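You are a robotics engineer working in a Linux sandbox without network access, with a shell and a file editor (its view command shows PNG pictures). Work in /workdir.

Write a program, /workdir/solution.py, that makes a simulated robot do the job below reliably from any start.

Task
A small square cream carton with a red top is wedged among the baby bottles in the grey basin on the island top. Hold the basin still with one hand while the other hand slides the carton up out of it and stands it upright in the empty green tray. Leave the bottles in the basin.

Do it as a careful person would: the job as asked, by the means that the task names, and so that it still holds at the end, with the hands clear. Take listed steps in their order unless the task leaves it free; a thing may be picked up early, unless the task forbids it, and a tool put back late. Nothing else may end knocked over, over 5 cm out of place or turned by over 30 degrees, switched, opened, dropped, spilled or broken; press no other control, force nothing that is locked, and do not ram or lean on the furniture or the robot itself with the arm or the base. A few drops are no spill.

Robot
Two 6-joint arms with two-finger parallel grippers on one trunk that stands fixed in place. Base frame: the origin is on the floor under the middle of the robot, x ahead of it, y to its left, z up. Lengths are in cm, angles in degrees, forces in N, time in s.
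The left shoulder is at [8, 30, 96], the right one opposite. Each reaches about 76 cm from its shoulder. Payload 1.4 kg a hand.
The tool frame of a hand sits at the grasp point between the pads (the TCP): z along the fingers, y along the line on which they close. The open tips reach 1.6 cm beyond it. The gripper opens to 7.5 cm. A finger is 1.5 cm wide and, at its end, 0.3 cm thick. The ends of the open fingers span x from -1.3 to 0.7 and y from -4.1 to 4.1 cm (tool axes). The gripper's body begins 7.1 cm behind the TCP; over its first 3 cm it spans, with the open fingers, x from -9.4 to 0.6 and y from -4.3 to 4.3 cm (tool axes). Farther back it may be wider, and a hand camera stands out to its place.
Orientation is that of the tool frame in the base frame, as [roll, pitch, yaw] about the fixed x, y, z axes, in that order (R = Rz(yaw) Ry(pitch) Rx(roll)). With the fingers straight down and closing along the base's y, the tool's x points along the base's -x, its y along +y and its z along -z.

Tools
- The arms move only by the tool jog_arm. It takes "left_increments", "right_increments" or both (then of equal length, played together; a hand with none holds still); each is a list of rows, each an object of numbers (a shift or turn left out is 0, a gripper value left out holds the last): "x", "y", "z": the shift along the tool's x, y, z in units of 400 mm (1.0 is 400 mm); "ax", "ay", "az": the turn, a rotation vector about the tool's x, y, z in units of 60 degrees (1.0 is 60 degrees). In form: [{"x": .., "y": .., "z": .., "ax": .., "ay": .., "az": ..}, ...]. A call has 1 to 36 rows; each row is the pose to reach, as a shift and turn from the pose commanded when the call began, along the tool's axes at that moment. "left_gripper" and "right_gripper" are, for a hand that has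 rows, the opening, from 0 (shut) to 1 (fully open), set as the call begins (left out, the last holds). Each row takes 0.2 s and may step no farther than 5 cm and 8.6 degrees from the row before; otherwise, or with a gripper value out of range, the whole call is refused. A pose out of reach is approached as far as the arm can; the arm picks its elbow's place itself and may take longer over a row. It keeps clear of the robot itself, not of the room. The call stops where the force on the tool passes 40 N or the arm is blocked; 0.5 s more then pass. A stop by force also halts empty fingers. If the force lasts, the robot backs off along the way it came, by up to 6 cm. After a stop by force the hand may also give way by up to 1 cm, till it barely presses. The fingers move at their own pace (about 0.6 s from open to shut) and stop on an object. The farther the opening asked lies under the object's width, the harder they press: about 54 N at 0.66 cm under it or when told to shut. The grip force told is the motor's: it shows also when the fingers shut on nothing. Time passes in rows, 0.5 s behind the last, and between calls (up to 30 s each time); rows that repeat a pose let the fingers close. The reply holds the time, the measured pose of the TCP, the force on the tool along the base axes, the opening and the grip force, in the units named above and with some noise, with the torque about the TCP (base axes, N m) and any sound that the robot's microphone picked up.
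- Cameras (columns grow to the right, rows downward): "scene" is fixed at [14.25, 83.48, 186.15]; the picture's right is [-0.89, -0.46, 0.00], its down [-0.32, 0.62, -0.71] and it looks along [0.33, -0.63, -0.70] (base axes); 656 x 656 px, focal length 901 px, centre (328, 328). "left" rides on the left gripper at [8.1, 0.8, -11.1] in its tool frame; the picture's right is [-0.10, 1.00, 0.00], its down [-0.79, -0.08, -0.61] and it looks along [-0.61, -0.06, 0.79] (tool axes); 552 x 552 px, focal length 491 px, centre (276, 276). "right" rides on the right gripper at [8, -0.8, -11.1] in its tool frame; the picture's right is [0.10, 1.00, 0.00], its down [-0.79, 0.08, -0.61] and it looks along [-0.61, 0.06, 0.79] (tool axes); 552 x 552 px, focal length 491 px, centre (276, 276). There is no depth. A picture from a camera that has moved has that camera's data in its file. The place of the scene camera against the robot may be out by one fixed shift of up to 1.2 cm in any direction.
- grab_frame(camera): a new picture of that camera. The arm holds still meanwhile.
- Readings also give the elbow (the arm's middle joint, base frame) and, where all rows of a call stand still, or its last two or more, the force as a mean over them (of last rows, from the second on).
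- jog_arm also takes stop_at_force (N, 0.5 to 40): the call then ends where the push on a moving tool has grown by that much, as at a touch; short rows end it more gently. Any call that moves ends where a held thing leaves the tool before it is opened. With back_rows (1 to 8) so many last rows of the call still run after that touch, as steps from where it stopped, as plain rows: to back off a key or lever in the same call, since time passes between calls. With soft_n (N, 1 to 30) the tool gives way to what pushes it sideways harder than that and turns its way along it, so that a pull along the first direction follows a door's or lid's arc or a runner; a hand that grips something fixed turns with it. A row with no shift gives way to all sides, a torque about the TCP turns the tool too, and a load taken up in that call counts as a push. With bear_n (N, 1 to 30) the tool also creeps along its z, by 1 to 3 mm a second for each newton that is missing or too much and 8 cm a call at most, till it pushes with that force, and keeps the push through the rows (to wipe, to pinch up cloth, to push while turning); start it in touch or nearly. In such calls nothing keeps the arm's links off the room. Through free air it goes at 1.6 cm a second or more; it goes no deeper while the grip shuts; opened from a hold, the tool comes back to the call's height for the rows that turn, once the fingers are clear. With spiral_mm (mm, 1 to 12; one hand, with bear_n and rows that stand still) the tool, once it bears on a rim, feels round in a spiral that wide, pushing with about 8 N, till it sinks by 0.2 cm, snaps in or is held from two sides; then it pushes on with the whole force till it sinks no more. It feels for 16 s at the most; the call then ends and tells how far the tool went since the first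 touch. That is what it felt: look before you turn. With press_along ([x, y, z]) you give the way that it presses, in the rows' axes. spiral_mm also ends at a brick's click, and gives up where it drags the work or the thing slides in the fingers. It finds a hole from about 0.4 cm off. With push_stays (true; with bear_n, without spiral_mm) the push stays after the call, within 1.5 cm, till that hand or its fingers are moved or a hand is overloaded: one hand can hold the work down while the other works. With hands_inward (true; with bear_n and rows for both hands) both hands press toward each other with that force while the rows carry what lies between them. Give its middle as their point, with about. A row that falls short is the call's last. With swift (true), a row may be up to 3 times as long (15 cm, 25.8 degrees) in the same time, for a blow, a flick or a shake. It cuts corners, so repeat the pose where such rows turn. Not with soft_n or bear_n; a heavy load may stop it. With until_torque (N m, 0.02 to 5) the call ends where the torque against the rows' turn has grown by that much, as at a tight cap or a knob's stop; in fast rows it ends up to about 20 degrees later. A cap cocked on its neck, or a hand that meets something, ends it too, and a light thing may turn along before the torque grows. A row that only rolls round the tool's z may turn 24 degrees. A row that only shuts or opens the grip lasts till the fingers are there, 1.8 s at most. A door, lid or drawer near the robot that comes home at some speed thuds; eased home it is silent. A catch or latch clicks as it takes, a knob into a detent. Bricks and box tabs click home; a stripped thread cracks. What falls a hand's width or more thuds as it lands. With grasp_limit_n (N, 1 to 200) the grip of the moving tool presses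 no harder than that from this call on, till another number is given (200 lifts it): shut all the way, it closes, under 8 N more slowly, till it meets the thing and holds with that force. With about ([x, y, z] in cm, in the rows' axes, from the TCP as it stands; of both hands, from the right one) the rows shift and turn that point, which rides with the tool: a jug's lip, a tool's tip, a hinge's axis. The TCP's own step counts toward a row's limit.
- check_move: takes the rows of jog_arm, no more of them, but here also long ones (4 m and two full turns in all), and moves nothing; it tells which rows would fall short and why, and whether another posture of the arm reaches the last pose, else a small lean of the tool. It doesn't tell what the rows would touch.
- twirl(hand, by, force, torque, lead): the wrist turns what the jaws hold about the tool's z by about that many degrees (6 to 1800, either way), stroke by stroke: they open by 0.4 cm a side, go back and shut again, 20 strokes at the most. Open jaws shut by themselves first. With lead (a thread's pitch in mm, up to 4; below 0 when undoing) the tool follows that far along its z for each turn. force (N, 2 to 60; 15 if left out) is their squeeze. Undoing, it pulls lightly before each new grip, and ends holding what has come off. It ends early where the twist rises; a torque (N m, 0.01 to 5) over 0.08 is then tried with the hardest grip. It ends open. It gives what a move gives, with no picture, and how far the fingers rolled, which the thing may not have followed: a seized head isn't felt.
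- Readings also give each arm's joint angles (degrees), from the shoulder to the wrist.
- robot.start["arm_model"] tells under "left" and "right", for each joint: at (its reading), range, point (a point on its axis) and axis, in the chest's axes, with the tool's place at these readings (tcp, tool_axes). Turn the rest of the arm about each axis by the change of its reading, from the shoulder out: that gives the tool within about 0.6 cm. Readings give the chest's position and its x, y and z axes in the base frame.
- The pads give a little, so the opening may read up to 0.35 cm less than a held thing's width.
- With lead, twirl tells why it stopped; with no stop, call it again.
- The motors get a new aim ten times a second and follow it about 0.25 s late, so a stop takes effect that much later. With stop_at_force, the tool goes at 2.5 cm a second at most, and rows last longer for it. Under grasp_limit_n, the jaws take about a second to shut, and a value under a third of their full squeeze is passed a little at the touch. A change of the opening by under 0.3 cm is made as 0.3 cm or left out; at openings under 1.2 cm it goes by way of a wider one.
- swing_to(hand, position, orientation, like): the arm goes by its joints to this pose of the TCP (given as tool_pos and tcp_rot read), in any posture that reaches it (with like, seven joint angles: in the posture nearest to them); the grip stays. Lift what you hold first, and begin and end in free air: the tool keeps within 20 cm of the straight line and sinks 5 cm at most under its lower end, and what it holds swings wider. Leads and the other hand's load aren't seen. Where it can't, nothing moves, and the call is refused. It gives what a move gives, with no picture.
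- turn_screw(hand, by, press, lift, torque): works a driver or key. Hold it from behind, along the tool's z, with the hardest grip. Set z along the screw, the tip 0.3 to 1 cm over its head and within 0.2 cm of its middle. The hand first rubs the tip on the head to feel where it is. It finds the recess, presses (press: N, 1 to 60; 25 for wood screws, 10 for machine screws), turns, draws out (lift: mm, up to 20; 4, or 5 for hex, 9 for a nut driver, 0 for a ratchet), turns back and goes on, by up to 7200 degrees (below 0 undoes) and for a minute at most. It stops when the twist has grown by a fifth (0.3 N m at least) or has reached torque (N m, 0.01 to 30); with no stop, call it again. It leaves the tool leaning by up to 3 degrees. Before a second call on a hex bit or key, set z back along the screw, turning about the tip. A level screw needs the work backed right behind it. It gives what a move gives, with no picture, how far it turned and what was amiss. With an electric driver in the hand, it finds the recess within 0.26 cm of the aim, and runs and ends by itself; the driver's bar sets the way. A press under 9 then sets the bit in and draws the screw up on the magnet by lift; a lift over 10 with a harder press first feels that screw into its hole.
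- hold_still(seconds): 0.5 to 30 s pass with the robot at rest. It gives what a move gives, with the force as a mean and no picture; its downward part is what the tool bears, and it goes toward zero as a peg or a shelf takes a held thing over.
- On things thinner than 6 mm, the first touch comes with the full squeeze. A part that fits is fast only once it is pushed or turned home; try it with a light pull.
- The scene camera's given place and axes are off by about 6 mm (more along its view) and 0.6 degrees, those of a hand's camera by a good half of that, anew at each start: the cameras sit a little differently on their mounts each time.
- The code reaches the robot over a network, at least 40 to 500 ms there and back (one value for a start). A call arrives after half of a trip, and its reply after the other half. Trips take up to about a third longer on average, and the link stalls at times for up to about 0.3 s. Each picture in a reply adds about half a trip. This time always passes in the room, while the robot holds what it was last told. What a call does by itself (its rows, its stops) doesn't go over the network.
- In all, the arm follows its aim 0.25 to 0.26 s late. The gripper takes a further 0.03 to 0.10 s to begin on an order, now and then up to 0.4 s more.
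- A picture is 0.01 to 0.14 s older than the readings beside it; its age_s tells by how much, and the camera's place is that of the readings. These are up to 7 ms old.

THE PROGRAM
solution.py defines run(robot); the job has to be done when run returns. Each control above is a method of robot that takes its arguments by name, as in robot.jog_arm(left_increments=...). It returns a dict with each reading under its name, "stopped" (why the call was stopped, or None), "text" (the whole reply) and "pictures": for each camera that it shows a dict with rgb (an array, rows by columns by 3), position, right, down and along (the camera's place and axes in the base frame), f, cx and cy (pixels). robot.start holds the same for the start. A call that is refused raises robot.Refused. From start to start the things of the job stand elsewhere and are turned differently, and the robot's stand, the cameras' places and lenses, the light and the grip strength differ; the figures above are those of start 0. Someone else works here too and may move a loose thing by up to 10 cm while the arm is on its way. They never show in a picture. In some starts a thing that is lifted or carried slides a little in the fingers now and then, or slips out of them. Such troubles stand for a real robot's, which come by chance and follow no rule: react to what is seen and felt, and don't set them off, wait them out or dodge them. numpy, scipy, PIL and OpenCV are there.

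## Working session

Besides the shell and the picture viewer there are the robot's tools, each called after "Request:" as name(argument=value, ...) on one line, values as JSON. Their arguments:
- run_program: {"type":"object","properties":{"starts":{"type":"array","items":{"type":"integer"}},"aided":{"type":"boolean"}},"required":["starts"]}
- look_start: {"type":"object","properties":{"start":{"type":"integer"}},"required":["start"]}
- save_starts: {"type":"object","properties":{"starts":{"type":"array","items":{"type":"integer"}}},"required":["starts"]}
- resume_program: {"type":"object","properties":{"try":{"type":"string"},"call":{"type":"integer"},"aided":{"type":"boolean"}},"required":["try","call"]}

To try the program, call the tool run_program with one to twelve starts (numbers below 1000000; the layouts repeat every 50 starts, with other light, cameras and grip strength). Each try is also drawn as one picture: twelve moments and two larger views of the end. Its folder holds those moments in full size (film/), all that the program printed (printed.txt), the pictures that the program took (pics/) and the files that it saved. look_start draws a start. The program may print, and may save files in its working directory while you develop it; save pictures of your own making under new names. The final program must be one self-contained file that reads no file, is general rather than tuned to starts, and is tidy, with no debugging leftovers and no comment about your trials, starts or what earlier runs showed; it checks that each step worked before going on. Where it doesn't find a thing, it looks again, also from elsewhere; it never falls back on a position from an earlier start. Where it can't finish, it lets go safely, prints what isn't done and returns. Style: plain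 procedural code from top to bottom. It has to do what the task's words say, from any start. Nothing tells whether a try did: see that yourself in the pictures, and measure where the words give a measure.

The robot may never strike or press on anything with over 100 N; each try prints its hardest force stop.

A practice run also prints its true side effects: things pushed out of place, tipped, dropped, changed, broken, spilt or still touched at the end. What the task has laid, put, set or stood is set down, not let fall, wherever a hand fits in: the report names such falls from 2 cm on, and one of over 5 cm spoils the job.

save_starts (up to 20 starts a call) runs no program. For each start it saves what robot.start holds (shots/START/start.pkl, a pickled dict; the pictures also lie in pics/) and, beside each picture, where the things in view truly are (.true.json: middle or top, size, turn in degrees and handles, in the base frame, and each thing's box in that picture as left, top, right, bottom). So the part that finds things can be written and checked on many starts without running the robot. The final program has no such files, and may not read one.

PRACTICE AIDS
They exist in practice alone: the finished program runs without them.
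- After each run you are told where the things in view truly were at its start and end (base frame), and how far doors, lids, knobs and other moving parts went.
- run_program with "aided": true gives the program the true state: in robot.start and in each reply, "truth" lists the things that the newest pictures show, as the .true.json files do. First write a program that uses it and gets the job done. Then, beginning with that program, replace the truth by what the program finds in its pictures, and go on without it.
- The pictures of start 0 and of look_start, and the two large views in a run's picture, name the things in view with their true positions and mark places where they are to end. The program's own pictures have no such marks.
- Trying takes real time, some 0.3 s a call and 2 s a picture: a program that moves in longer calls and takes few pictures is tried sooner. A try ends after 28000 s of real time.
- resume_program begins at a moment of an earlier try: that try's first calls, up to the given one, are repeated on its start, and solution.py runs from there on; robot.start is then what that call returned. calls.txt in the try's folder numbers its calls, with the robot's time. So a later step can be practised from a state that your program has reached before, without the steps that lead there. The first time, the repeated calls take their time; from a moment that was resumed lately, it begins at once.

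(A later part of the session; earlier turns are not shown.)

View /workdir/view/h.png

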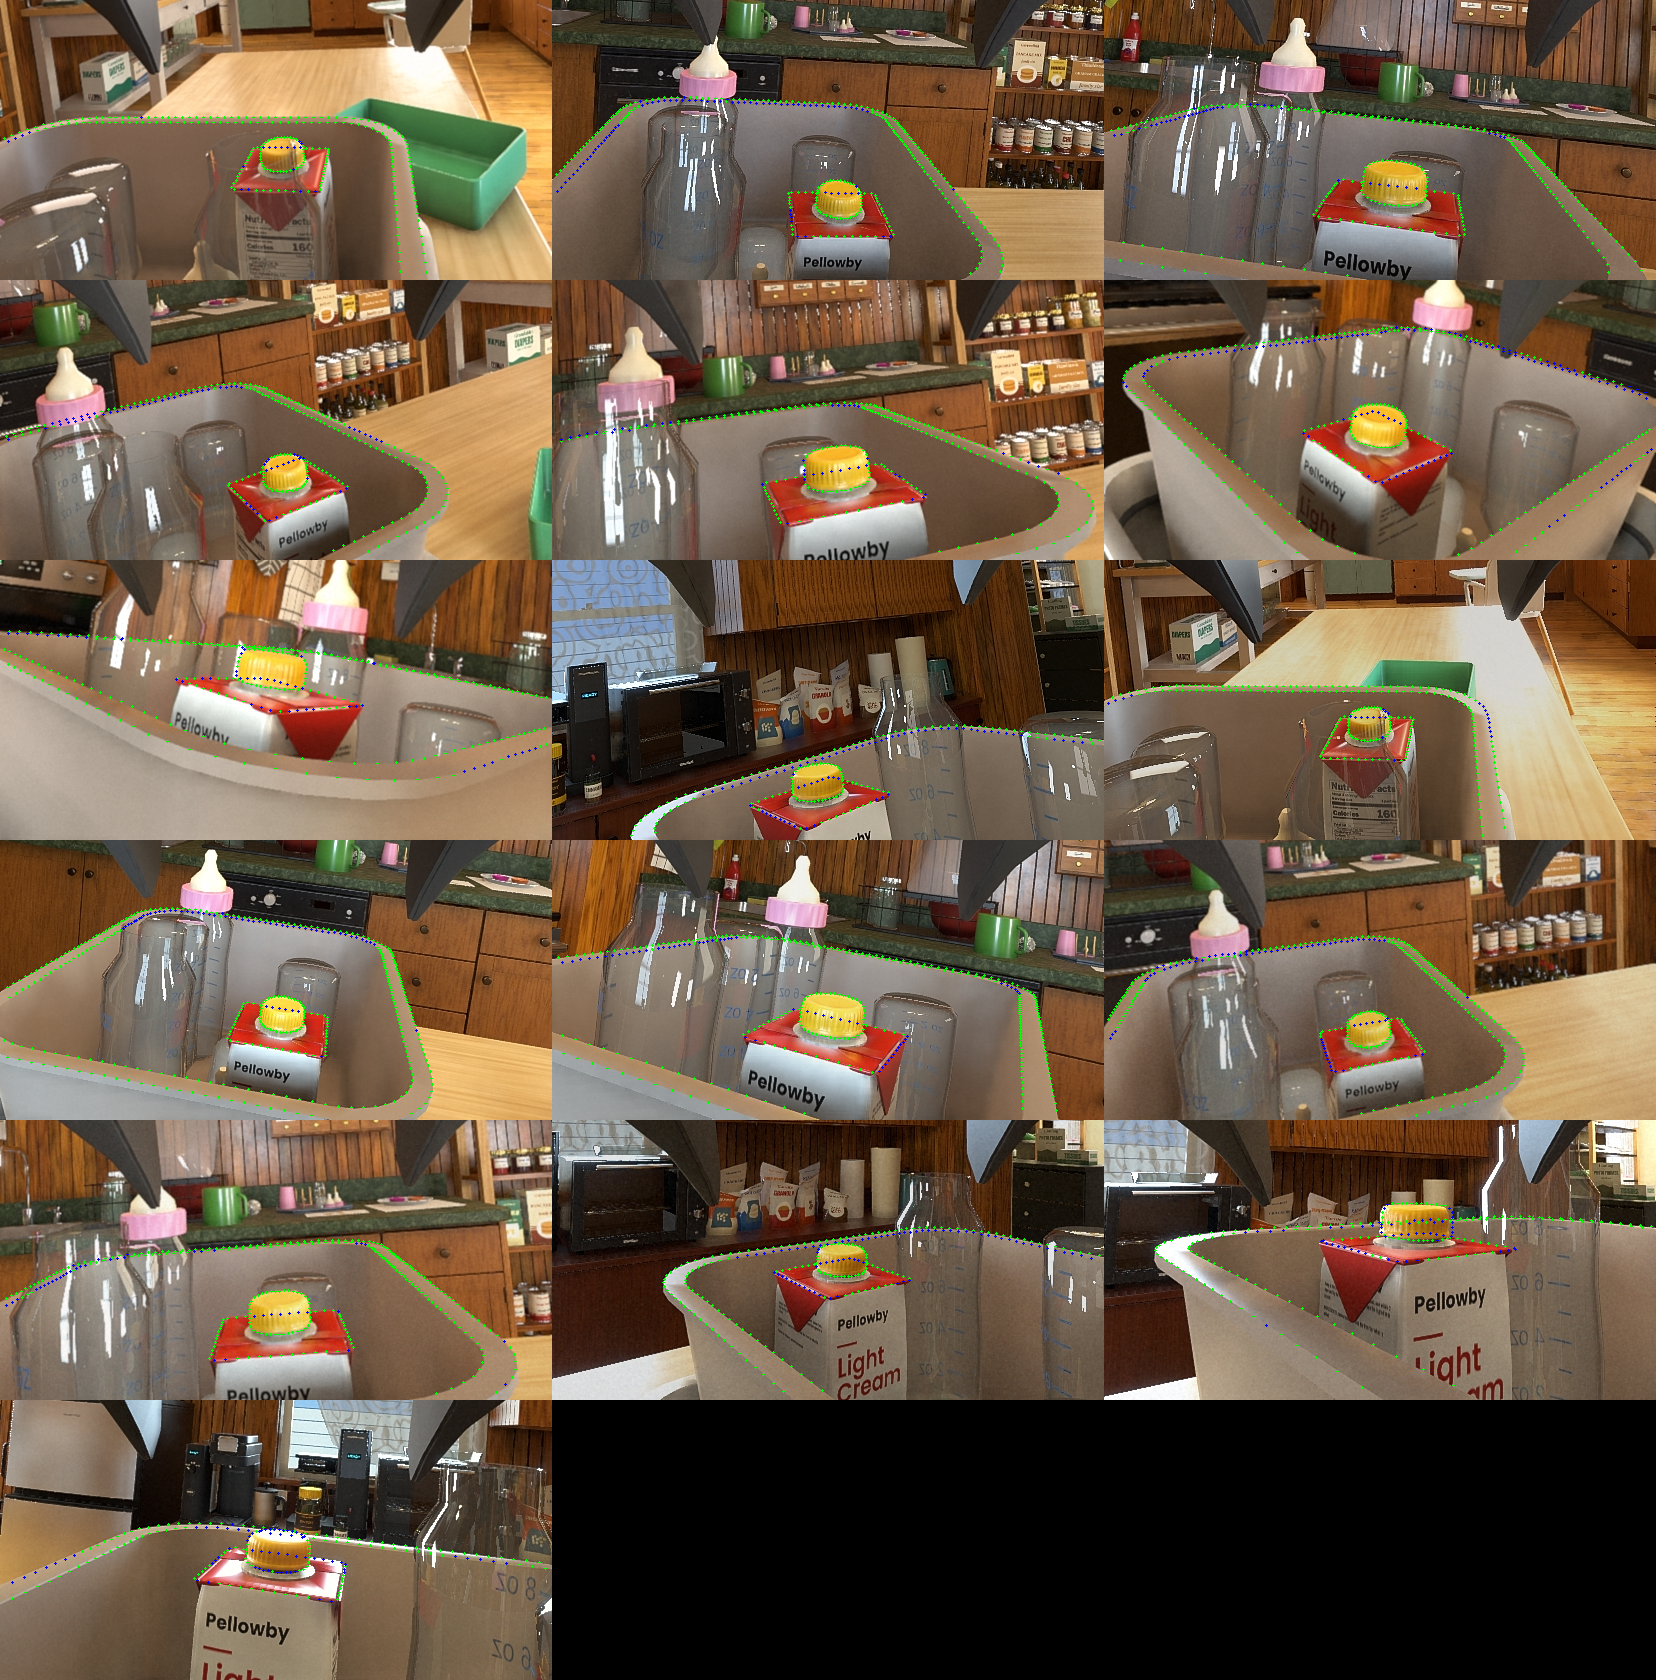

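```bash
cd /workdir; ls; ls dev runs; cat dev/kin.py; cat dev/mot.py
```

```text
dev
pics
runs
shots
solution.py
start0
tab.py
view
dev:
base.py
bundle.py
col.py
fit.py
fits.pkl
grip_view.py
kin.py
mot.py
ov.py
search1.py
z.py

runs:
003_start7
004_start0
004_start10
004_start12
004_start2
004_start3
004_start4
import numpy as np, json, pickle
from scipy.spatial.transform import Rotation as Rot
UP,FORE,LINK,HAND,CRANK=26.4,25.22,7.4,16.64,4.4
BEND=13.77
def axes(az,tilt,roll=0):
    az,tilt,roll=np.broadcast_arrays(*[np.radians(np.asarray(a,float)) for a in (az,tilt,roll)])
    z=np.stack([np.sin(tilt)*np.cos(az),np.sin(tilt)*np.sin(az),-np.cos(tilt)],-1)
    y=np.stack([-np.sin(az),np.cos(az),0*az],-1); x=np.cross(y,z)
    c,s=np.cos(roll)[...,None],np.sin(roll)[...,None]
    return np.stack([c*x+s*y,c*y-s*x,z],-1)
def ik(side,p,R):
    """side +1 left -1 right. returns q (...,6), spare reach, joints"""
    x,y,z=R[...,0],R[...,1],R[...,2]
    w=p-HAND*z-CRANK*x-np.array([6,30*side,96.])
    psi=np.arctan2(w[...,1],w[...,0])
    e=np.stack([np.cos(psi),np.sin(psi),0*psi],-1); n=np.stack([-np.sin(psi),np.cos(psi),0*psi],-1)
    pitch=np.arctan2((z*e).sum(-1),z[...,2])%(2*np.pi)
    yaw=np.arcsin(np.clip((z*n).sum(-1),-1,1))
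    r=np.hypot(w[...,0],w[...,1])-2-LINK*np.sin(pitch); h=w[...,2]-LINK*np.cos(pitch)
    d=np.hypot(r,h)
    el=np.arccos(np.clip((d*d-UP**2-FORE**2)/(2*UP*FORE),-1,1))
    q2=np.arctan2(r,h)-np.arctan2(FORE*np.sin(el),UP+FORE*np.cos(el))
    q4=el+np.radians(BEND); q5=pitch-q2-q4
    x0=e*np.cos(pitch)[...,None]+np.array([0,0,-1.])*np.sin(pitch)[...,None]
    y0=np.cross(z,x0)
    roll=np.arctan2((x*y0).sum(-1),(x*x0).sum(-1))
    q=np.degrees(np.stack([-side*psi,q2,q4,q5,np.pi/2+side*yaw,-side*roll],-1))
    return q,UP+FORE-d
LO=np.array([-148,-88,2,-88,2,-118.]);HI=np.array([173,118,175,88,178,118.])
def reach(side,p,R):
    q,s=ik(side,p,R)
    return np.minimum(s,np.minimum(q-LO,HI-q).min(-1)/3)
def grip_points(w):
    P=[]
    for z,xm,t in [(1.6,-.7,.3),(.6,-1.5,.45),(-.3,-2.2,.65),(-1.2,-3,.85),(-2.4,-4.1,1.5),(-3.6,-5.3,2.15),(-4.8,-7,2.8),(-6,-10,2.8),(-7,-10,2.8)]:
        for x in np.linspace(xm,.7,int((.7-xm)/1.2)+2):
            for s in (-1,1):
                P+= [(x,s*w/2,z,0,1),(x,s*(w/2+t),z,0,0)]
    for z in(-7.1,-9.5):
        for x in (0.6,-3,-6.5,-10):
            for y in np.linspace(-4.5,4.5,7): P.append((x,y,z,0,0))
    for z in(-11,-14,-17,-20): P.append((-4.4,0,z,3,0))
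    for x in np.arange(-1,8,1.): P.append((x,0,-12.7+.07*(x+1),.55,0))
    P.append((8.8,0,-12.05,1.7,0))
    return np.array(P)
def rrect(x,y,a,b,r):
    dx,dy=np.abs(x)-a+r,np.abs(y)-b+r
    return np.hypot(np.maximum(dx,0),np.maximum(dy,0))+np.minimum(np.maximum(dx,dy),0)-r
def comb(a,b): return np.hypot(np.maximum(a,0),np.maximum(b,0))+np.minimum(np.maximum(a,b),0)
BOT=[(8.5,-4,2.9,105.5),(8.5,-4,2.0,108.7),(-1.2,-5.8,2.9,106.3),(-8.6,-5.2,2.9,108),(-8.6,-5.2,1.2,111.5),(-6.6,5.6,2.9,102.3),(2.8,.3,2.45,96.8),(1.2,6.2,2.45,96.8),(-3.2,.4,2.6,95.8)]
def sdf(L,wall=True):
    x,y,z=L[...,0],L[...,1],L[...,2]
    d=z-91.3
    rr=rrect(x,y,15,12.5,4.5)
    if wall:
        d=np.minimum(d,comb(np.abs(rr+.5)-.5,np.abs(z-103.1)-.3))
        d=np.minimum(d,comb(np.abs(rr+.9+(103.4-z)*.13)-.15,z-103.4))
    d=np.minimum(d,comb(np.abs(rr-.75)-.75,z-95.5))
    for bx,by,r,t in BOT: d=np.minimum(d,comb(np.hypot(x-bx,y-by)-r,z-t))
    return d
def sdf_carton(L): return comb(rrect(L[...,0]-8,L[...,1]-4.5,2.85,2.85,.15),L[...,2]-103.3)
def layout(k):
    t=json.load(open(f'shots/{k}/pics/000_scene.true.json'))['things']
    b=[x for x in t if x['name']=='bottle basin'][0]; tr=[x for x in t if x['name']=='tablet tray' and 'top' in x][0]
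    return np.array(b['centre'][:2]+[0]),b['yaw'],np.array(tr['top']),tr['yaw']
def fk(side,q):
    q=np.radians(q); psi=-side*q[0]
    e=np.array([np.cos(psi),np.sin(psi),0]); n=np.array([-np.sin(psi),np.cos(psi),0]); up=np.array([0,0,1.])
    d=lambda a: e*np.sin(a)+up*np.cos(a)
    pitch=q[1]+q[2]+q[3]; yaw=side*(q[4]-np.pi/2); roll=-side*q[5]
    w=np.array([6,30*side,96.])+2*e+UP*d(q[1])+FORE*d(q[1]+q[2]-np.radians(BEND))+LINK*d(pitch)
    z=d(pitch)*np.cos(yaw)+n*np.sin(yaw); x0=d(pitch+np.pi/2); y0=np.cross(z,x0)
    x=x0*np.cos(roll)+y0*np.sin(roll)
    return w+HAND*z+CRANK*x,np.stack([x,np.cross(z,x),z],-1)
SIDE=dict(left=1,right=-1)
LOG=[];S={}
def pose_of(reply, hand):
    return np.array(reply[hand+'_tool_pos'],float), Rot.from_euler('xyz', reply[hand+'_tcp_rot'], degrees=True).as_matrix()
def follow(robot,hand,path,**kw):
    for i in range(0,len(path),35):
        p0,R0=pose_of(S['last'],hand); rows=[]
        part=path[i:i+35]
        for p,R in part+part[-1:]:
            a=R0.T@(p-p0)/40; b=Rot.from_matrix(R0.T@R).as_rotvec(degrees=True)/60
            rows.append(dict(zip(('x','y','z','ax','ay','az'),map(float,[*a,*b]))))
        r=robot.jog_arm(**{hand+'_increments':rows},**kw); S['last']=r
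        p1,R1=pose_of(r,hand)
        print(hand,'to',np.round(p,1),'err',np.round(p1-p,2),np.round(Rot.from_matrix(R1@R.T).as_rotvec(degrees=True),1),'F',r[hand+'_wrist_force'],'w',r[hand+'_width'],r[hand+'_grip_force'],r['stopped'],'t',r['time'],[l for l in r['text'].split('\n') if 'reach' in l or 'sound' in l or 'heard' in l])
        if r['stopped']: break
    return r
def line(robot,hand,p,R=None,step=2.5,**kw):
    p0,R0=pose_of(S['last'],hand); R=R0 if R is None else R; p=np.array(p,float)
    w=Rot.from_matrix(R@R0.T).as_rotvec()
    n=int(max(1,np.ceil(np.linalg.norm(p-p0)/step),np.ceil(np.degrees(np.linalg.norm(w))/6)))
    return follow(robot,hand,[(p0+(p-p0)*k/n,Rot.from_rotvec(w*k/n).as_matrix()@R0) for k in range(1,n+1)],**kw)
def swing(robot,hand,p,R,**kw):
    s=SIDE[hand]; p0,R0=pose_of(S['last'],hand); p=np.array(p,float)
    q0=ik(s,p0,R0)[0]; q1,sp=ik(s,p,R)
    if reach(s,p,R)<0: print('UNREACHABLE',p,q1,sp); return
    n=int(max(1,np.ceil(np.linalg.norm(p-p0)/2.5),np.ceil(np.abs(q1-q0).max()/4)))
    return follow(robot,hand,[fk(s,q0+(q1-q0)*k/n) for k in range(1,n+1)],**kw)
def snap(robot,cam,tag=''):
    r=robot.grab_frame(camera=cam)
    LOG.append(dict(cam=cam,tag=tag,last={k:v for k,v in S['last'].items() if k!='pictures'},pic=r['pictures'][cam],truth=r.get('truth')))
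    return r
def save(): pickle.dump(LOG,open('log.pkl','wb'))
def raise_arm(robot,hand):
    p,R=pose_of(S['last'],hand); s=SIDE[hand]
    az=np.degrees(np.arctan2(p[1]-30*s,p[0]-6))
    if p[2]<98: line(robot,hand,[p[0],p[1],100],axes(0,10))
    swing(robot,hand,[p[0],p[1],120],axes(az,55))
def thing(truth,name,key='centre'):
    return [t for t in truth if t['name']==name and key in t][0]
```

```bash
cd /workdir; cat dev/fit.py; cat dev/search1.py; cat dev/ov.py; cat tab.py
```

```text
import sys,glob,time; sys.path.insert(0,'dev')
from ov import *
from scipy.ndimage import gaussian_filter1d, maximum_filter1d
SH=dict(lip=1.04,corner=5.3,a=15.62,b=13.08,rimz=103.4,half=2.55,halfy=2.8,topz=103.46,capr=1.345,cap0=103.8,cap1=104.93)
def colours(pic):
    f=cv2.GaussianBlur(pic['rgb'].astype(np.float32),(0,0),.7); r,g,b=cv2.split(f)
    return dict(grey=np.log(f+25),yellow=(np.minimum(r,g)-b)/(r+20),red=(r-np.maximum(g,b))/(r+20),green=(g-r)/(g+20))
def loop(a,b,r,z,step):
    out=[]
    for k in range(4):
        ca,sa=np.cos(k*np.pi/2),np.sin(k*np.pi/2); u,v=(a,b) if k%2==0 else (b,a)
        n=max(1,int(2*(v-r)/step)); m=int(r*np.pi/2/step)
        part=[(u,(v-r)*(2*(i+.5)/n-1),1,0) for i in range(n)]
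        part+=[(u-r+r*np.cos(t),v-r+r*np.sin(t),np.cos(t),np.sin(t)) for t in (np.arange(m)+.5)/max(m,1)*np.pi/2]
        out+=[(x*ca-y*sa,x*sa+y*ca,z,p*ca-q*sa,p*sa+q*ca,0) for x,y,p,q in part]
    out=np.array(out); return out[:,:3],out[:,3:]
def planar(x,y,yaw):
    T=np.eye(4); T[:3,:3]=Rot.from_euler('z',yaw,degrees=True).as_matrix(); T[:2,3]=x,y; return T
def app(T,P): return P@T[:3,:3].T+T[:3,3]
def flat_edge(pic,T,P,N):
    uv=proj(pic,app(T,P)); t=proj(pic,app(T,P+.05*np.cross([0,0,1],N)))-uv; o=proj(pic,app(T,P+.05*N))-uv
    n=t[:,::-1]*[1,-1]; n/=np.linalg.norm(n,axis=1,keepdims=True)
    return n*np.sign((n*o).sum(1))[:,None]
def cap_edge(pic,T,sh):
    a=np.linspace(0,2*np.pi,48,endpoint=False); r=sh['capr']
    P=np.concatenate([np.stack([rr*np.cos(a),rr*np.sin(a),0*a+z],1) for rr,z in[(r-.08,sh['cap0']),(r,sh['cap0']+.1),(r-.03,sh['cap1']-.2),(r-.2,sh['cap1'])]])
    uv=proj(pic,app(T,P))
    h=cv2.convexHull(uv.astype(np.float32),returnPoints=False)[:,0]; h=np.append(h,h[0])
    s=np.r_[0,np.cumsum(np.linalg.norm(np.diff(uv[h],axis=0),axis=1))]
    at=lambda X,t:np.stack([np.interp(t%s[-1],s,X[h,i]) for i in range(X.shape[1])],1)
    t=np.linspace(0,s[-1],40,endpoint=False); d=at(uv,t+1.5)-at(uv,t-1.5); n=d[:,::-1]*[1,-1]; n/=np.linalg.norm(n,axis=1,keepdims=True)
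    return at(P,t),n*np.sign((n*(at(uv,t)-uv.mean(0))).sum(1))[:,None]
def outlines(pic,Tb,Tc,sh):
    E=[]
    if Tb is not None:
        for w in(0,sh['lip']):
            P,N=loop(sh['a']-w,sh['b']-w,sh['corner']-w,sh['rimz'],.6); E.append((0,'grey',P,flat_edge(pic,Tb,P,N)))
    if Tc is not None:
        P,N=loop(sh['half'],sh['halfy'],0,sh['topz'],.4); E.append((1,'red',P,flat_edge(pic,Tc,P,N)))
        E.append((1,'yellow',*cap_edge(pic,Tc,sh)))
    return E
def strengths(img,uv,n,span):
    s=np.arange(-span-1,span+2,dtype=np.float32); t=n[:,::-1]*[1,-1]; acc=0
    wide=(-4,-2,0,2,4) if img.ndim==3 else (-1.5,0,1.5)
    for k in wide:
        m=((uv+k*t-.5)[:,None]+s[None,:,None]*n[:,None]).astype(np.float32)
        acc=acc+cv2.remap(img,m[...,0],m[...,1],cv2.INTER_LINEAR,borderMode=cv2.BORDER_REPLICATE)/len(wide)
    d=(acc[:,:-2]-acc[:,2:])/2
    if img.ndim==3:
        g=np.linalg.norm(d,axis=2); return g/(g+.02+g.mean(1,keepdims=True))
    g=np.maximum(d,0); return 1.5*g*g/(g*g+.05**2)
def align(pic,col,place,x,sigma,sh=SH,spans=(40,20,8,5,5),seed=0,wide=None):
    """place(x)->(Tb,Tc) in the picture's frame"""
    rng=np.random.default_rng(seed); x=np.array(x,float); sigma=np.array(sigma,float); size=pic['rgb'].shape[0]
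    spread=np.diag(sigma**2) if wide is None else wide
    for span in spans:
        T=place(x); Ts=[place(x+.01*e) for e in np.eye(len(x))]; G=[];J=[];K=[];keep=[]
        for j,(part,ch,P,n) in enumerate(outlines(pic,*T,sh)):
            uv=proj(pic,app(T[part],P)); ok=np.isfinite(uv+n).all(1)&(np.abs(uv-size/2)<size/2-4).all(1)
            if not ok.any(): continue
            P,n,uv=P[ok],n[ok],uv[ok]
            G.append(strengths(col[ch],uv,n,span)); K.append(np.full(len(P),j)); keep.append((P,n,uv))
            J.append(np.stack([((proj(pic,app(t[part],P))-uv)*n).sum(1)/.01 for t in Ts],1))
        G,J,K=np.concatenate(G),np.concatenate(J),np.concatenate(K); rows=np.arange(len(G))
        if span>5:
            mean=np.zeros(len(x)); C=np.linalg.inv(np.linalg.inv(spread)+J.T@J/len(J)/(span/2.5)**2)
            for blur in np.geomspace(span/5,.8,7):
                B=np.pad(gaussian_filter1d(maximum_filter1d(G,2*int(blur)+1,axis=1),blur,axis=1),((0,0),(1,1)),constant_values=.2)
                D=np.vstack([mean,rng.multivariate_normal(mean,C,1500)])
                sc=B[rows,np.clip(np.rint(D@J.T).astype(int)+span+1,0,2*span+2)].sum(1)-.5*(((x+D)/sigma)**2).sum(1)
                top=D[np.argsort(-sc)[:40]]; mean=top[:15].mean(0); C=.25*C+np.cov(top.T)
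            x=x+mean
        else:
            w=G*np.exp(-.5*(np.arange(-span,span+1)/3.)**2); i=np.clip(w.argmax(1),1,2*span-1)
            a,b,c=G[rows,i-1],G[rows,i],G[rows,i+1]; off=i-span+np.clip(.5*(a-c)/np.minimum(a-2*b+c,-1e-3),-1,1)
            d=np.zeros(len(x))
            for _ in range(6):
                w=np.clip(b-.25,0,1)/(1+((off-J@d)/1.2)**2)
                H=J.T@(J*w[:,None])+np.diag(1/sigma**2); d=np.linalg.solve(H,J.T@(w*off)-x/sigma**2)
            x=x+d
    res=off-J@d; good=(b>.4)&(np.abs(res)<1.5)
    return x,dict(score=[round(good[K==j].mean(),2) for j in np.unique(K)],n=len(K),good=good,res=res,K=K,keep=keep,H=H,w=w,tot=w.sum())
def find_cap(pic,col,c):
    u=proj(pic,c)[0]; dist=np.linalg.norm(c-pic['position']); size=2.7*pic['f']/dist
    m=((col['yellow']>.4)&(col['red']<.4)).astype(np.uint8); m=cv2.morphologyEx(m,cv2.MORPH_OPEN,np.ones((3,3)))
    n,lab,st,ce=cv2.connectedComponentsWithStats(m); best=None
    for i in range(1,n):
        if not .15<st[i,4]/size**2<1.3 or np.linalg.norm(ce[i]-u)>110: continue
        x,y=ce[i].astype(int); k=int(size*1.2); red=(col['red'][max(0,y-k):y+k,max(0,x-k):x+k]>.5).sum()/size**2
        sc=min(red,.6)*col['yellow'][lab==i].mean()**2
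        if best is None or sc>best[0]: best=(sc,ce[i]+.5)
def correction(x,p):
    """true = C @ read"""
    C=np.eye(4); C[:3,:3]=Rot.from_rotvec(x[:3],degrees=True).as_matrix(); C[:3,3]=p+x[3:6]-C[:3,:3]@p; return C
def fit_view(e,Tb,Tc,sh=SH):
    pic=e['pic']; col=colours(pic); p=np.array(e['last'][e['cam']+'_tool_pos']); c=app(Tc,np.array([0,0,104.35]))
    place=lambda x:(np.linalg.inv(correction(x,p))@Tb,np.linalg.inv(correction(x,p))@Tc)
    sig=np.array([4,4,4,.8,.8,.8]); u=find_cap(pic,col,c)
    if u is None: return None
    x=np.zeros(6); f=lambda x:proj(pic,app(place(x)[1],np.array([0,0,104.35])))[0]
    for _ in range(2):
        J=np.stack([(f(x+.01*k)-f(x))/.01 for k in np.eye(6)],1); C=np.linalg.inv(J.T@J/9+np.diag(1/sig**2)); x=C@J.T@(u-f(x)+J@x)/9
    r=[align(pic,col,place,x,sig,sh,wide=C,seed=s,spans=(30,12,5,5,5)) for s in range(3)]
    x,info=max(r,key=lambda a:a[1]['tot']); info['place']=place(x); info['all']=[a[0] for a in r]
    return x,info
def draw(pic,info):
    im=pic['rgb'].copy(); uv=np.concatenate([k[2] for k in info['keep']])
    dots(im,uv[info['good']],(0,255,0)); dots(im,uv[~info['good']],(0,0,255)); return im
def truth_T(k):
    b,yaw,_,_=layout(k); Tb=planar(b[0],b[1],yaw); return Tb,Tb@planar(8,4.5,0)
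if __name__=='__main__':
    outs=[];R={}
    for k in (2,4,12,10,0,3):
        L=pickle.load(open(f'runs/004_start{k}/log.pkl','rb'))
        for i,e in enumerate(L):
            if e['cam']=='scene': continue
            t=time.time(); r=fit_view(e,*truth_T(k))
            if r is None: print(k,i,'no cap'); continue
            x,info=r; R[k,i]=r
            print(k,i,e['cam'],e['tag'],np.round(x,2),np.array(info['score']),info['n'],np.round(np.ptp(info['all'],axis=0).max(),2),round(time.time()-t,1))
            if i%4==1: outs.append(draw(e['pic'],info)[:280][::-1,::-1])
    grid(outs,3,'view/h.png'); pickle.dump(R,open('dev/fits.pkl','wb'))
import sys; sys.path.insert(0,'dev')
from kin import *
print(ik(-1,np.array([45,-30,135.]),axes(0,90,40)),ik(-1,np.array([23.7,-46.24,103.41]),axes(0,0)),ik(1,np.array([23.7,46.32,103.49]),axes(0,0)))
G=grip_points(7.5)
A,T,Ro,Sx=[a.ravel() for a in np.meshgrid(np.arange(-180,180,5),np.arange(-30,86,5),np.arange(-20,21,10),[-1,0],indexing='ij')]
Rl=axes(A,T,Ro)
res={}
for kind,z in (('body',101.9),('cap',104.6)):
    pl=np.stack([8+Sx*np.cos(np.radians(A)),4.5+Sx*np.sin(np.radians(A)),0*A+z],-1)
    g=G if kind=='body' else grip_points(5)
    W=np.einsum('nij,kj->nki',Rl,g[:,:3])+pl[:,None]
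    env=(sdf(W)-g[:,3]).min(1); car=(sdf_carton(W)-g[:,3]).min(1)
    res[kind]=(pl,env,car)
for k in range(40):
    b,yaw,tr,ty=layout(k); Rb=Rot.from_euler('z',yaw,degrees=True).as_matrix()
    print(k,yaw,np.round(Rb@[8,4.5,0]+b,1)[:2],tr[:2])
    for side in(1,-1):
        dt=np.hypot(tr[0]-6,tr[1]-30*side)
        out=f'   {"L" if side>0 else "R"} tray {dt:.0f}'
        for kind in('body','cap'):
            pl,env,car=res[kind]
            r=reach(side,pl@Rb.T+b,Rb@Rl)
            sc=np.minimum(np.minimum(env,r),car*2 if kind=='body' else np.where(Ro==0,9,-9))
            i=sc.argmax(); out+=f' | {kind} {sc[i]:5.2f} az {(A[i]+yaw+180)%360-180:4.0f} tilt {T[i]:3d} roll {Ro[i]:3d} s {Sx[i]:2d} env {env[i]:.1f} car {car[i]:.1f} reach {r[i]:.1f}'
        print(out)
import pickle,sys,numpy as np,cv2
sys.path.insert(0,'dev')
from kin import *
def proj(pic,P):
    d=np.atleast_2d(P)-pic['position']; z=d@pic['along']
    z=np.where(z<.5,np.nan,z)
    return np.stack([pic['cx']+pic['f']*(d@pic['right'])/z,pic['cy']+pic['f']*(d@pic['down'])/z],-1)
def rr(a,b,r,z,n=8):
    P=[]
    for k,(sx,sy) in enumerate([(1,1),(-1,1),(-1,-1),(1,-1)]):
        for t in np.linspace(k*90,k*90+90,n): P.append((sx*(a-r)+r*np.cos(np.radians(t)),sy*(b-r)+r*np.sin(np.radians(t)),z))
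    P=np.array(P+P[:1]); return np.concatenate([np.linspace(P[i],P[i+1],int(np.linalg.norm(P[i]-P[i+1])*2)+2) for i in range(len(P)-1)])
def dots(im,uv,c):
    for u,v in uv:
        if np.isfinite(u) and abs(u)<2000 and abs(v)<2000: cv2.circle(im,(int(round(u-.5)),int(round(v-.5))),1,c,-1)
def grid(outs,n,name):
    while len(outs)%n: outs.append(outs[0]*0)
    cv2.imwrite(name,np.vstack([np.hstack(outs[i:i+n]) for i in range(0,len(outs),n)])[...,::-1])
if __name__=='__main__':
    outs=[]
    for k,idx in [(2,[1,2,3,4]),(2,[6,8,9,11]),(12,[1,2,3]),(3,[4])]:
        L=pickle.load(open(f'runs/004_start{k}/log.pkl','rb')); b,yaw,_,_=layout(k); Rb=Rot.from_euler('z',yaw,degrees=True).as_matrix()
        for i in idx:
            e=L[i]; im=e['pic']['rgb'].copy()
            dots(im,proj(e['pic'],rr(15,12.5,4.5,103.4)@Rb.T+b),(0,255,255))
            dots(im,proj(e['pic'],(rr(2.85,2.85,.1,103.3)+[8,4.5,0])@Rb.T+b),(0,255,0))
            dots(im,proj(e['pic'],(rr(1.35,1.35,1.35,104.9)+[8,4.5,0])@Rb.T+b),(0,0,255))
            cv2.putText(im,f"{k} {i} {e['cam']} {e['tag']}",(5,540),0,.6,(255,255,255),1); outs.append(cv2.resize(im,(480,480),interpolation=cv2.INTER_AREA))
    grid(outs,4,'view/h.png')
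import json,pickle,sys,numpy as np,glob
for k in sorted(int(p.split('/')[1]) for p in glob.glob('shots/*')):
    t=json.load(open(f'shots/{k}/pics/000_scene.true.json'))['things']
    s=pickle.load(open(f'shots/{k}/start.pkl','rb'))
    g=lambda n:[x for x in t if x['name']==n and 'centre' in x]
    b=g('bottle basin')[0];c=g('light cream carton');tr=g('tablet tray')
    c=c[0] if c else None; tr=tr[0] if tr else None
    a=np.radians(b['yaw']);R=np.array([[np.cos(a),np.sin(a)],[-np.sin(a),np.cos(a)]])
    rel=R@(np.array(c['centre'][:2])-b['centre'][:2]) if c else None
    print(k,'basin',b['centre'],b['yaw'],b['size'],'carton',c and (c['centre'],c['yaw'],c['size']),np.round(rel,1),'tray',tr and (tr['centre'],tr['yaw'],tr['size']),'cam',s['pictures']['scene']['position'],round(s['pictures']['scene']['f']),'L',s['left_tool_pos'],'R',s['right_tool_pos'],s['chest position'], len(t))
```

View /workdir/start0/pics/000_scene.png

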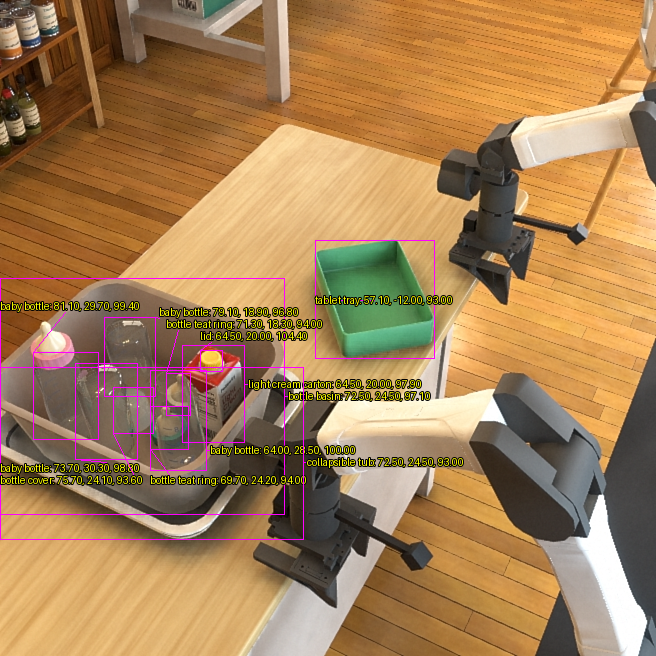

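```bash
cd /workdir; export OMP_NUM_THREADS=1; python - <<'E'
import json,pickle,numpy as np
for k in range(40):
    t=json.load(open(f'shots/{k}/pics/000_scene.true.json'))['things']
    s=pickle.load(open(f'shots/{k}/start.pkl','rb'))
    b=[x for x in t if x['name']=='bottle basin'][0]
    tr=[x for x in t if x['name']=='tablet tray']
    a=np.radians(b['yaw']);R=np.array([[np.cos(a),-np.sin(a)],[np.sin(a),np.cos(a)]])
    c=R@[8,4.5]+b['centre'][:2]
    print(k,'basin',b['centre'][:2],b['yaw'],'carton',np.round(c,1),'tray',[(x.get('top') or x.get('centre'))[:2]+[x['yaw']] for x in tr][:1],'L',np.round(s['left_tool_pos']),'cam',np.round(s['pictures']['scene']['position']))
E
python -c "
import json
t=json.load(open('/workdir/shots/2/pics/000_scene.true.json'))
print(t.keys())
for x in t['things']: print(x)
"
```

```text
0 basin [72.5, 24.5] 180.0 carton [64.5 20. ] tray [[57.1, -12.0, -49.0]] L [40. 30. 89.] cam [ 14.  83. 186.]
1 basin [47.8, -12.0] 0.0 carton [55.8 -7.5] tray [[70.6, 14.7, 103.0]] L [ 24.  46. 103.] cam [-30. 110. 210.]
2 basin [55.5, 11.7] -135.0 carton [53.   2.9] tray [[63.9, -21.1, 13.0]] L [38. 41. 88.] cam [106.  71. 191.]
3 basin [51.8, -12.0] 0.0 carton [59.8 -7.5] tray [[62.0, 16.4, 2.0]] L [ 24.  46. 103.] cam [ 14.  59. 172.]
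4 basin [57.5, 11.7] 180.0 carton [49.5  7.2] tray [[40.9, -22.5, -151.0]] L [ 31.  30. 103.] cam [ 97.  -1. 177.]
5 basin [47.6, -5.4] -45.0 carton [56.4 -7.9] tray [[73.9, 7.6, -162.0]] L [31. 30. 88.] cam [ 36.  58. 172.]
6 basin [62.7, 18.6] -135.0 carton [60.2  9.8] tray [[74.0, -19.7, 171.0]] L [38. 41. 89.] cam [ 91. -52. 170.]
7 basin [57.5, 10.1] 180.0 carton [49.5  5.6] tray [[40.1, -20.9, 175.0]] L [ 31.  30. 103.] cam [ 33. -90. 198.]
8 basin [57.9, 18.3] -135.0 carton [55.4  9.5] tray [[65.1, -17.2, -172.0]] L [30. 30. 89.] cam [ 98. -45. 157.]
9 basin [56.1, 16.5] -135.0 carton [53.6  7.7] tray [[64.1, -18.1, 7.0]] L [31. 30. 88.] cam [ 73.  55. 166.]
10 basin [42.9, 17.2] -135.0 carton [40.4  8.4] tray [[60.7, -12.0, -50.0]] L [ 24.  46. 103.] cam [ 82. -52. 154.]
11 basin [47.4, 12.7] -135.0 carton [44.9  3.9] tray [[64.3, -15.4, 154.0]] L [38. 41. 89.] cam [ 76. -59. 167.]
12 basin [57.5, -12.2] 0.0 carton [65.5 -7.7] tray [[69.3, 21.8, -131.0]] L [ 30.  30. 103.] cam [  8. -68. 163.]
13 basin [57.5, 12.5] 180.0 carton [49.5  8. ] tray [[42.2, -14.2, 167.0]] L [ 31.  30. 103.] cam [ -4. -70. 202.]
14 basin [72.5, 18.9] 180.0 carton [64.5 14.4] tray [[61.4, -16.8, -46.0]] L [40. 30. 89.] cam [ 37.  65. 157.]
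15 basin [52.2, 7.9] -135.0 carton [49.7 -0.9] tray [[62.9, -30.2, -131.0]] L [37. 41. 89.] cam [ 91.  54. 164.]
16 basin [57.5, -11.6] 0.0 carton [65.5 -7.1] tray [[67.0, 20.1, -15.0]] L [ 31.  30. 103.] cam [ 10.  37. 175.]
17 basin [47.3, 7.7] -135.0 carton [44.8 -1.1] tray [[58.1, -18.4, -142.0]] L [31. 30. 89.] cam [ 71. -60. 155.]
18 basin [52.2, 7.9] -135.0 carton [49.7 -0.9] tray [[66.1, -26.8, -45.0]] L [38. 41. 89.] cam [ 25. -55. 179.]
19 basin [57.5, -5.4] 0.0 carton [65.5 -0.9] tray [[63.7, 21.7, -147.0]] L [ 31.  30. 103.] cam [ 25.  62. 162.]
20 basin [54.8, 15.2] -135.0 carton [52.3  6.4] tray [[63.1, -14.0, -131.0]] L [31. 30. 88.] cam [ 88.  52. 159.]
21 basin [57.5, 12.1] 180.0 carton [49.5  7.6] tray [[44.9, -16.8, -27.0]] L [ 31.  30. 103.] cam [  3. -71. 205.]
22 basin [44.8, 15.3] -135.0 carton [42.3  6.5] tray [[55.4, -16.3, 106.0]] L [29. 38. 88.] cam [ 47. -58. 166.]
23 basin [57.5, -12.1] 0.0 carton [65.5 -7.6] tray [[75.5, 20.6, -84.0]] L [ 31.  30. 103.] cam [ 16. -55. 179.]
24 basin [52.6, 7.5] -135.0 carton [50.1 -1.3] tray [[67.5, -15.8, 69.0]] L [38. 41. 89.] cam [ 12. -55. 170.]
25 basin [52.8, 14.4] -135.0 carton [50.3  5.6] tray [[69.6, -13.7, 133.0]] L [38. 41. 89.] cam [ 74. -58. 168.]
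26 basin [49.5, 10.6] -135.0 carton [47.   1.8] tray [[61.5, -12.4, -127.0]] L [38. 41. 88.] cam [  2. -54. 158.]
27 basin [47.6, 15.1] -135.0 carton [45.1  6.3] tray [[60.7, -11.3, 27.0]] L [29. 38. 88.] cam [ 73. -48. 165.]
28 basin [57.5, -8.9] 0.0 carton [65.5 -4.4] tray [[67.9, 22.5, 167.0]] L [ 24.  46. 103.] cam [  3.  50. 173.]
29 basin [54.7, 22.2] -135.0 carton [52.2 13.4] tray [[59.3, -12.1, 47.0]] L [29. 38. 89.] cam [ 60.  68. 168.]
30 basin [57.5, 12.8] 180.0 carton [49.5  8.3] tray [[38.1, -16.5, 63.0]] L [ 24.  46. 103.] cam [ 25. -73. 167.]
31 basin [53.1, -17.0] 0.0 carton [ 61.1 -12.5] tray [[72.5, 17.9, 130.0]] L [30. 30. 89.] cam [  6. -61. 208.]
32 basin [44.8, 15.3] -135.0 carton [42.3  6.5] tray [[59.4, -11.3, 173.0]] L [29. 38. 88.] cam [ 47. -56. 167.]
33 basin [72.5, 18.1] 180.0 carton [64.5 13.6] tray [[55.0, -16.5, -133.0]] L [40. 30. 89.] cam [ 80. -57. 171.]
34 basin [57.5, 10.0] 180.0 carton [49.5  5.5] tray [[45.3, -24.1, -157.0]] L [ 31.  30. 103.] cam [101.  -4. 177.]
35 basin [57.5, -4.7] 0.0 carton [65.5 -0.2] tray [[62.5, 20.2, -177.0]] L [ 31.  30. 103.] cam [ 22.  53. 166.]
36 basin [46.6, 13.5] -135.0 carton [44.1  4.7] tray [[58.0, -23.2, 130.0]] L [38. 41. 89.] cam [ 59. -66. 171.]
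37 basin [48.7, 16.2] -135.0 carton [46.2  7.4] tray [[65.8, -8.5, -63.0]] L [38. 41. 89.] cam [ 69.  57. 171.]
38 basin [57.5, -10.9] 0.0 carton [65.5 -6.4] tray [[60.8, 17.0, -15.0]] L [ 31.  30. 103.] cam [ -4.  47. 206.]
39 basin [47.0, 13.1] -135.0 carton [44.5  4.3] tray [[62.6, -18.7, 28.0]] L [38. 41. 89.] cam [ 77. -43. 178.]
dict_keys(['time_s', 'things'])
{'name': 'bottle basin', 'centre': [55.5, 11.7, 97.1], 'size': [30.0, 25.0, 12.5], 'yaw': -135.0, 'tilt': 0, 'foot_top_z': [90.9, 103.4], 'box': [259, 325, 484, 558]}
{'name': 'light cream carton', 'centre': [53.0, 2.8, 97.9], 'size': [5.7, 5.7, 13.3], 'yaw': 135.0, 'tilt': 0, 'foot_top_z': [91.3, 104.6], 'box': [328, 351, 374, 440]}
{'name': 'tablet tray', 'top': [63.9, -21.1, 90.9], 'size': [19.4, 13.4], 'yaw': 13.0}
{'name': 'tablet tray', 'centre': [63.9, -21.1, 93.0], 'size': [20.0, 14.0, 5.0], 'yaw': 13.0, 'tilt': 0, 'foot_top_z': [90.5, 95.5], 'box': [122, 294, 277, 421]}
{'name': 'baby bottle', 'centre': [57.9, 21.4, 99.4], 'size': [5.8, 5.6, 16.2], 'yaw': 135.0, 'tilt': 0, 'foot_top_z': [91.3, 107.5], 'box': [386, 455, 436, 515]}
{'name': 'baby bottle', 'centre': [52.3, 16.6, 98.8], 'size': [5.8, 5.6, 15.0], 'yaw': -165.0, 'tilt': 180, 'foot_top_z': [91.3, 106.3], 'box': [396, 396, 446, 495]}
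{'name': 'foil box', 'centre': [57.3, 23.3, 69.2], 'size': [6.0, 24.0, 7.5], 'yaw': 135.0, 'tilt': 0, 'foot_top_z': [65.5, 73.0], 'box': [385, 651, 418, 656]}
{'name': 'bottle teat ring', 'centre': [57.9, 21.4, 108.8], 'size': [4.9, 4.9, 5.5], 'yaw': 135.0, 'tilt': 0, 'foot_top_z': [106.0, 111.5], 'box': [392, 424, 435, 473]}
{'name': 'collapsible tub', 'centre': [55.5, 11.7, 93.0], 'size': [33.0, 28.0, 5.0], 'yaw': -135.0, 'tilt': 0, 'foot_top_z': [90.5, 95.5], 'box': [248, 384, 488, 579]}
{'name': 'bottle cover', 'centre': [58.1, 13.6, 93.6], 'size': [5.2, 5.2, 4.5], 'yaw': 135.0, 'tilt': 180, 'foot_top_z': [91.3, 95.8], 'box': [350, 459, 388, 505]}
{'name': 'baby bottle', 'centre': [46.7, 8.5, 100.0], 'size': [5.8, 5.6, 17.4], 'yaw': -105.0, 'tilt': 0, 'foot_top_z': [91.3, 108.7], 'box': [389, 332, 437, 438]}
{'name': 'bottle teat ring', 'centre': [53.7, 9.5, 94.0], 'size': [4.9, 4.9, 5.5], 'yaw': 135.0, 'tilt': 0, 'foot_top_z': [91.3, 96.8], 'box': [358, 429, 393, 470]}
{'name': 'lid', 'centre': [53.0, 2.8, 104.4], 'size': [2.7, 2.7, 1.1], 'yaw': 135.0, 'tilt': 0, 'foot_top_z': [103.8, 104.9], 'box': [342, 352, 362, 371]}
{'name': 'baby bottle', 'centre': [64.1, 12.4, 96.8], 'size': [5.8, 5.6, 11.0], 'yaw': -45.0, 'tilt': 180, 'foot_top_z': [91.3, 102.3], 'box': [304, 438, 350, 504]}
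{'name': 'bottle teat ring', 'centre': [59.0, 6.4, 94.0], 'size': [4.9, 4.9, 5.5], 'yaw': 135.0, 'tilt': 0, 'foot_top_z': [91.3, 96.8], 'box': [314, 432, 350, 474]}
```

```bash
cd /workdir; ls view runs/004_start2 runs/004_start2/pics; cat runs/004_start2/calls.txt | head -30
```

```text
runs/004_start2:
calls.txt
film
film.png
log.pkl
pics
printed.txt
solution.py

runs/004_start2/pics:
000_left.json
000_left.png
000_right.json
000_right.png
000_scene.json
000_scene.png
006_scene.json
006_scene.png
009_left.json
009_left.png
012_left.json
012_left.png
014_left.json
014_left.png
017_left.json
017_left.png
023_right.json
023_right.png
026_right.json
026_right.png
028_right.json
028_right.png
030_right.json
030_right.png
033_right.json
033_right.png
035_right.json
035_right.png
037_right.json
037_right.png
040_right.json
040_right.png

view:
c.png
g.png
h.png
m0.png
m1.png
m2.png
1 1.8 s jog_arm
2 4.3 s jog_arm
3 6.1 s jog_arm
4 8.6 s jog_arm
5 8.7 s grab_frame
6 12.1 s jog_arm
7 13.7 s jog_arm
8 13.7 s grab_frame
9 15.9 s jog_arm
10 15.9 s grab_frame
11 18.3 s jog_arm
12 18.4 s grab_frame
13 20.0 s jog_arm
14 20.0 s grab_frame
15 22.0 s jog_arm
16 25.6 s jog_arm
17 28.3 s jog_arm
18 30.1 s jog_arm
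19 30.1 s grab_frame
20 32.5 s jog_arm
21 32.6 s grab_frame
22 35.2 s jog_arm
23 35.2 s grab_frame
24 37.4 s jog_arm
25 37.5 s grab_frame
26 39.2 s jog_arm
27 39.3 s grab_frame
28 41.9 s jog_arm
29 42.0 s grab_frame
30 43.7 s jog_arm
```

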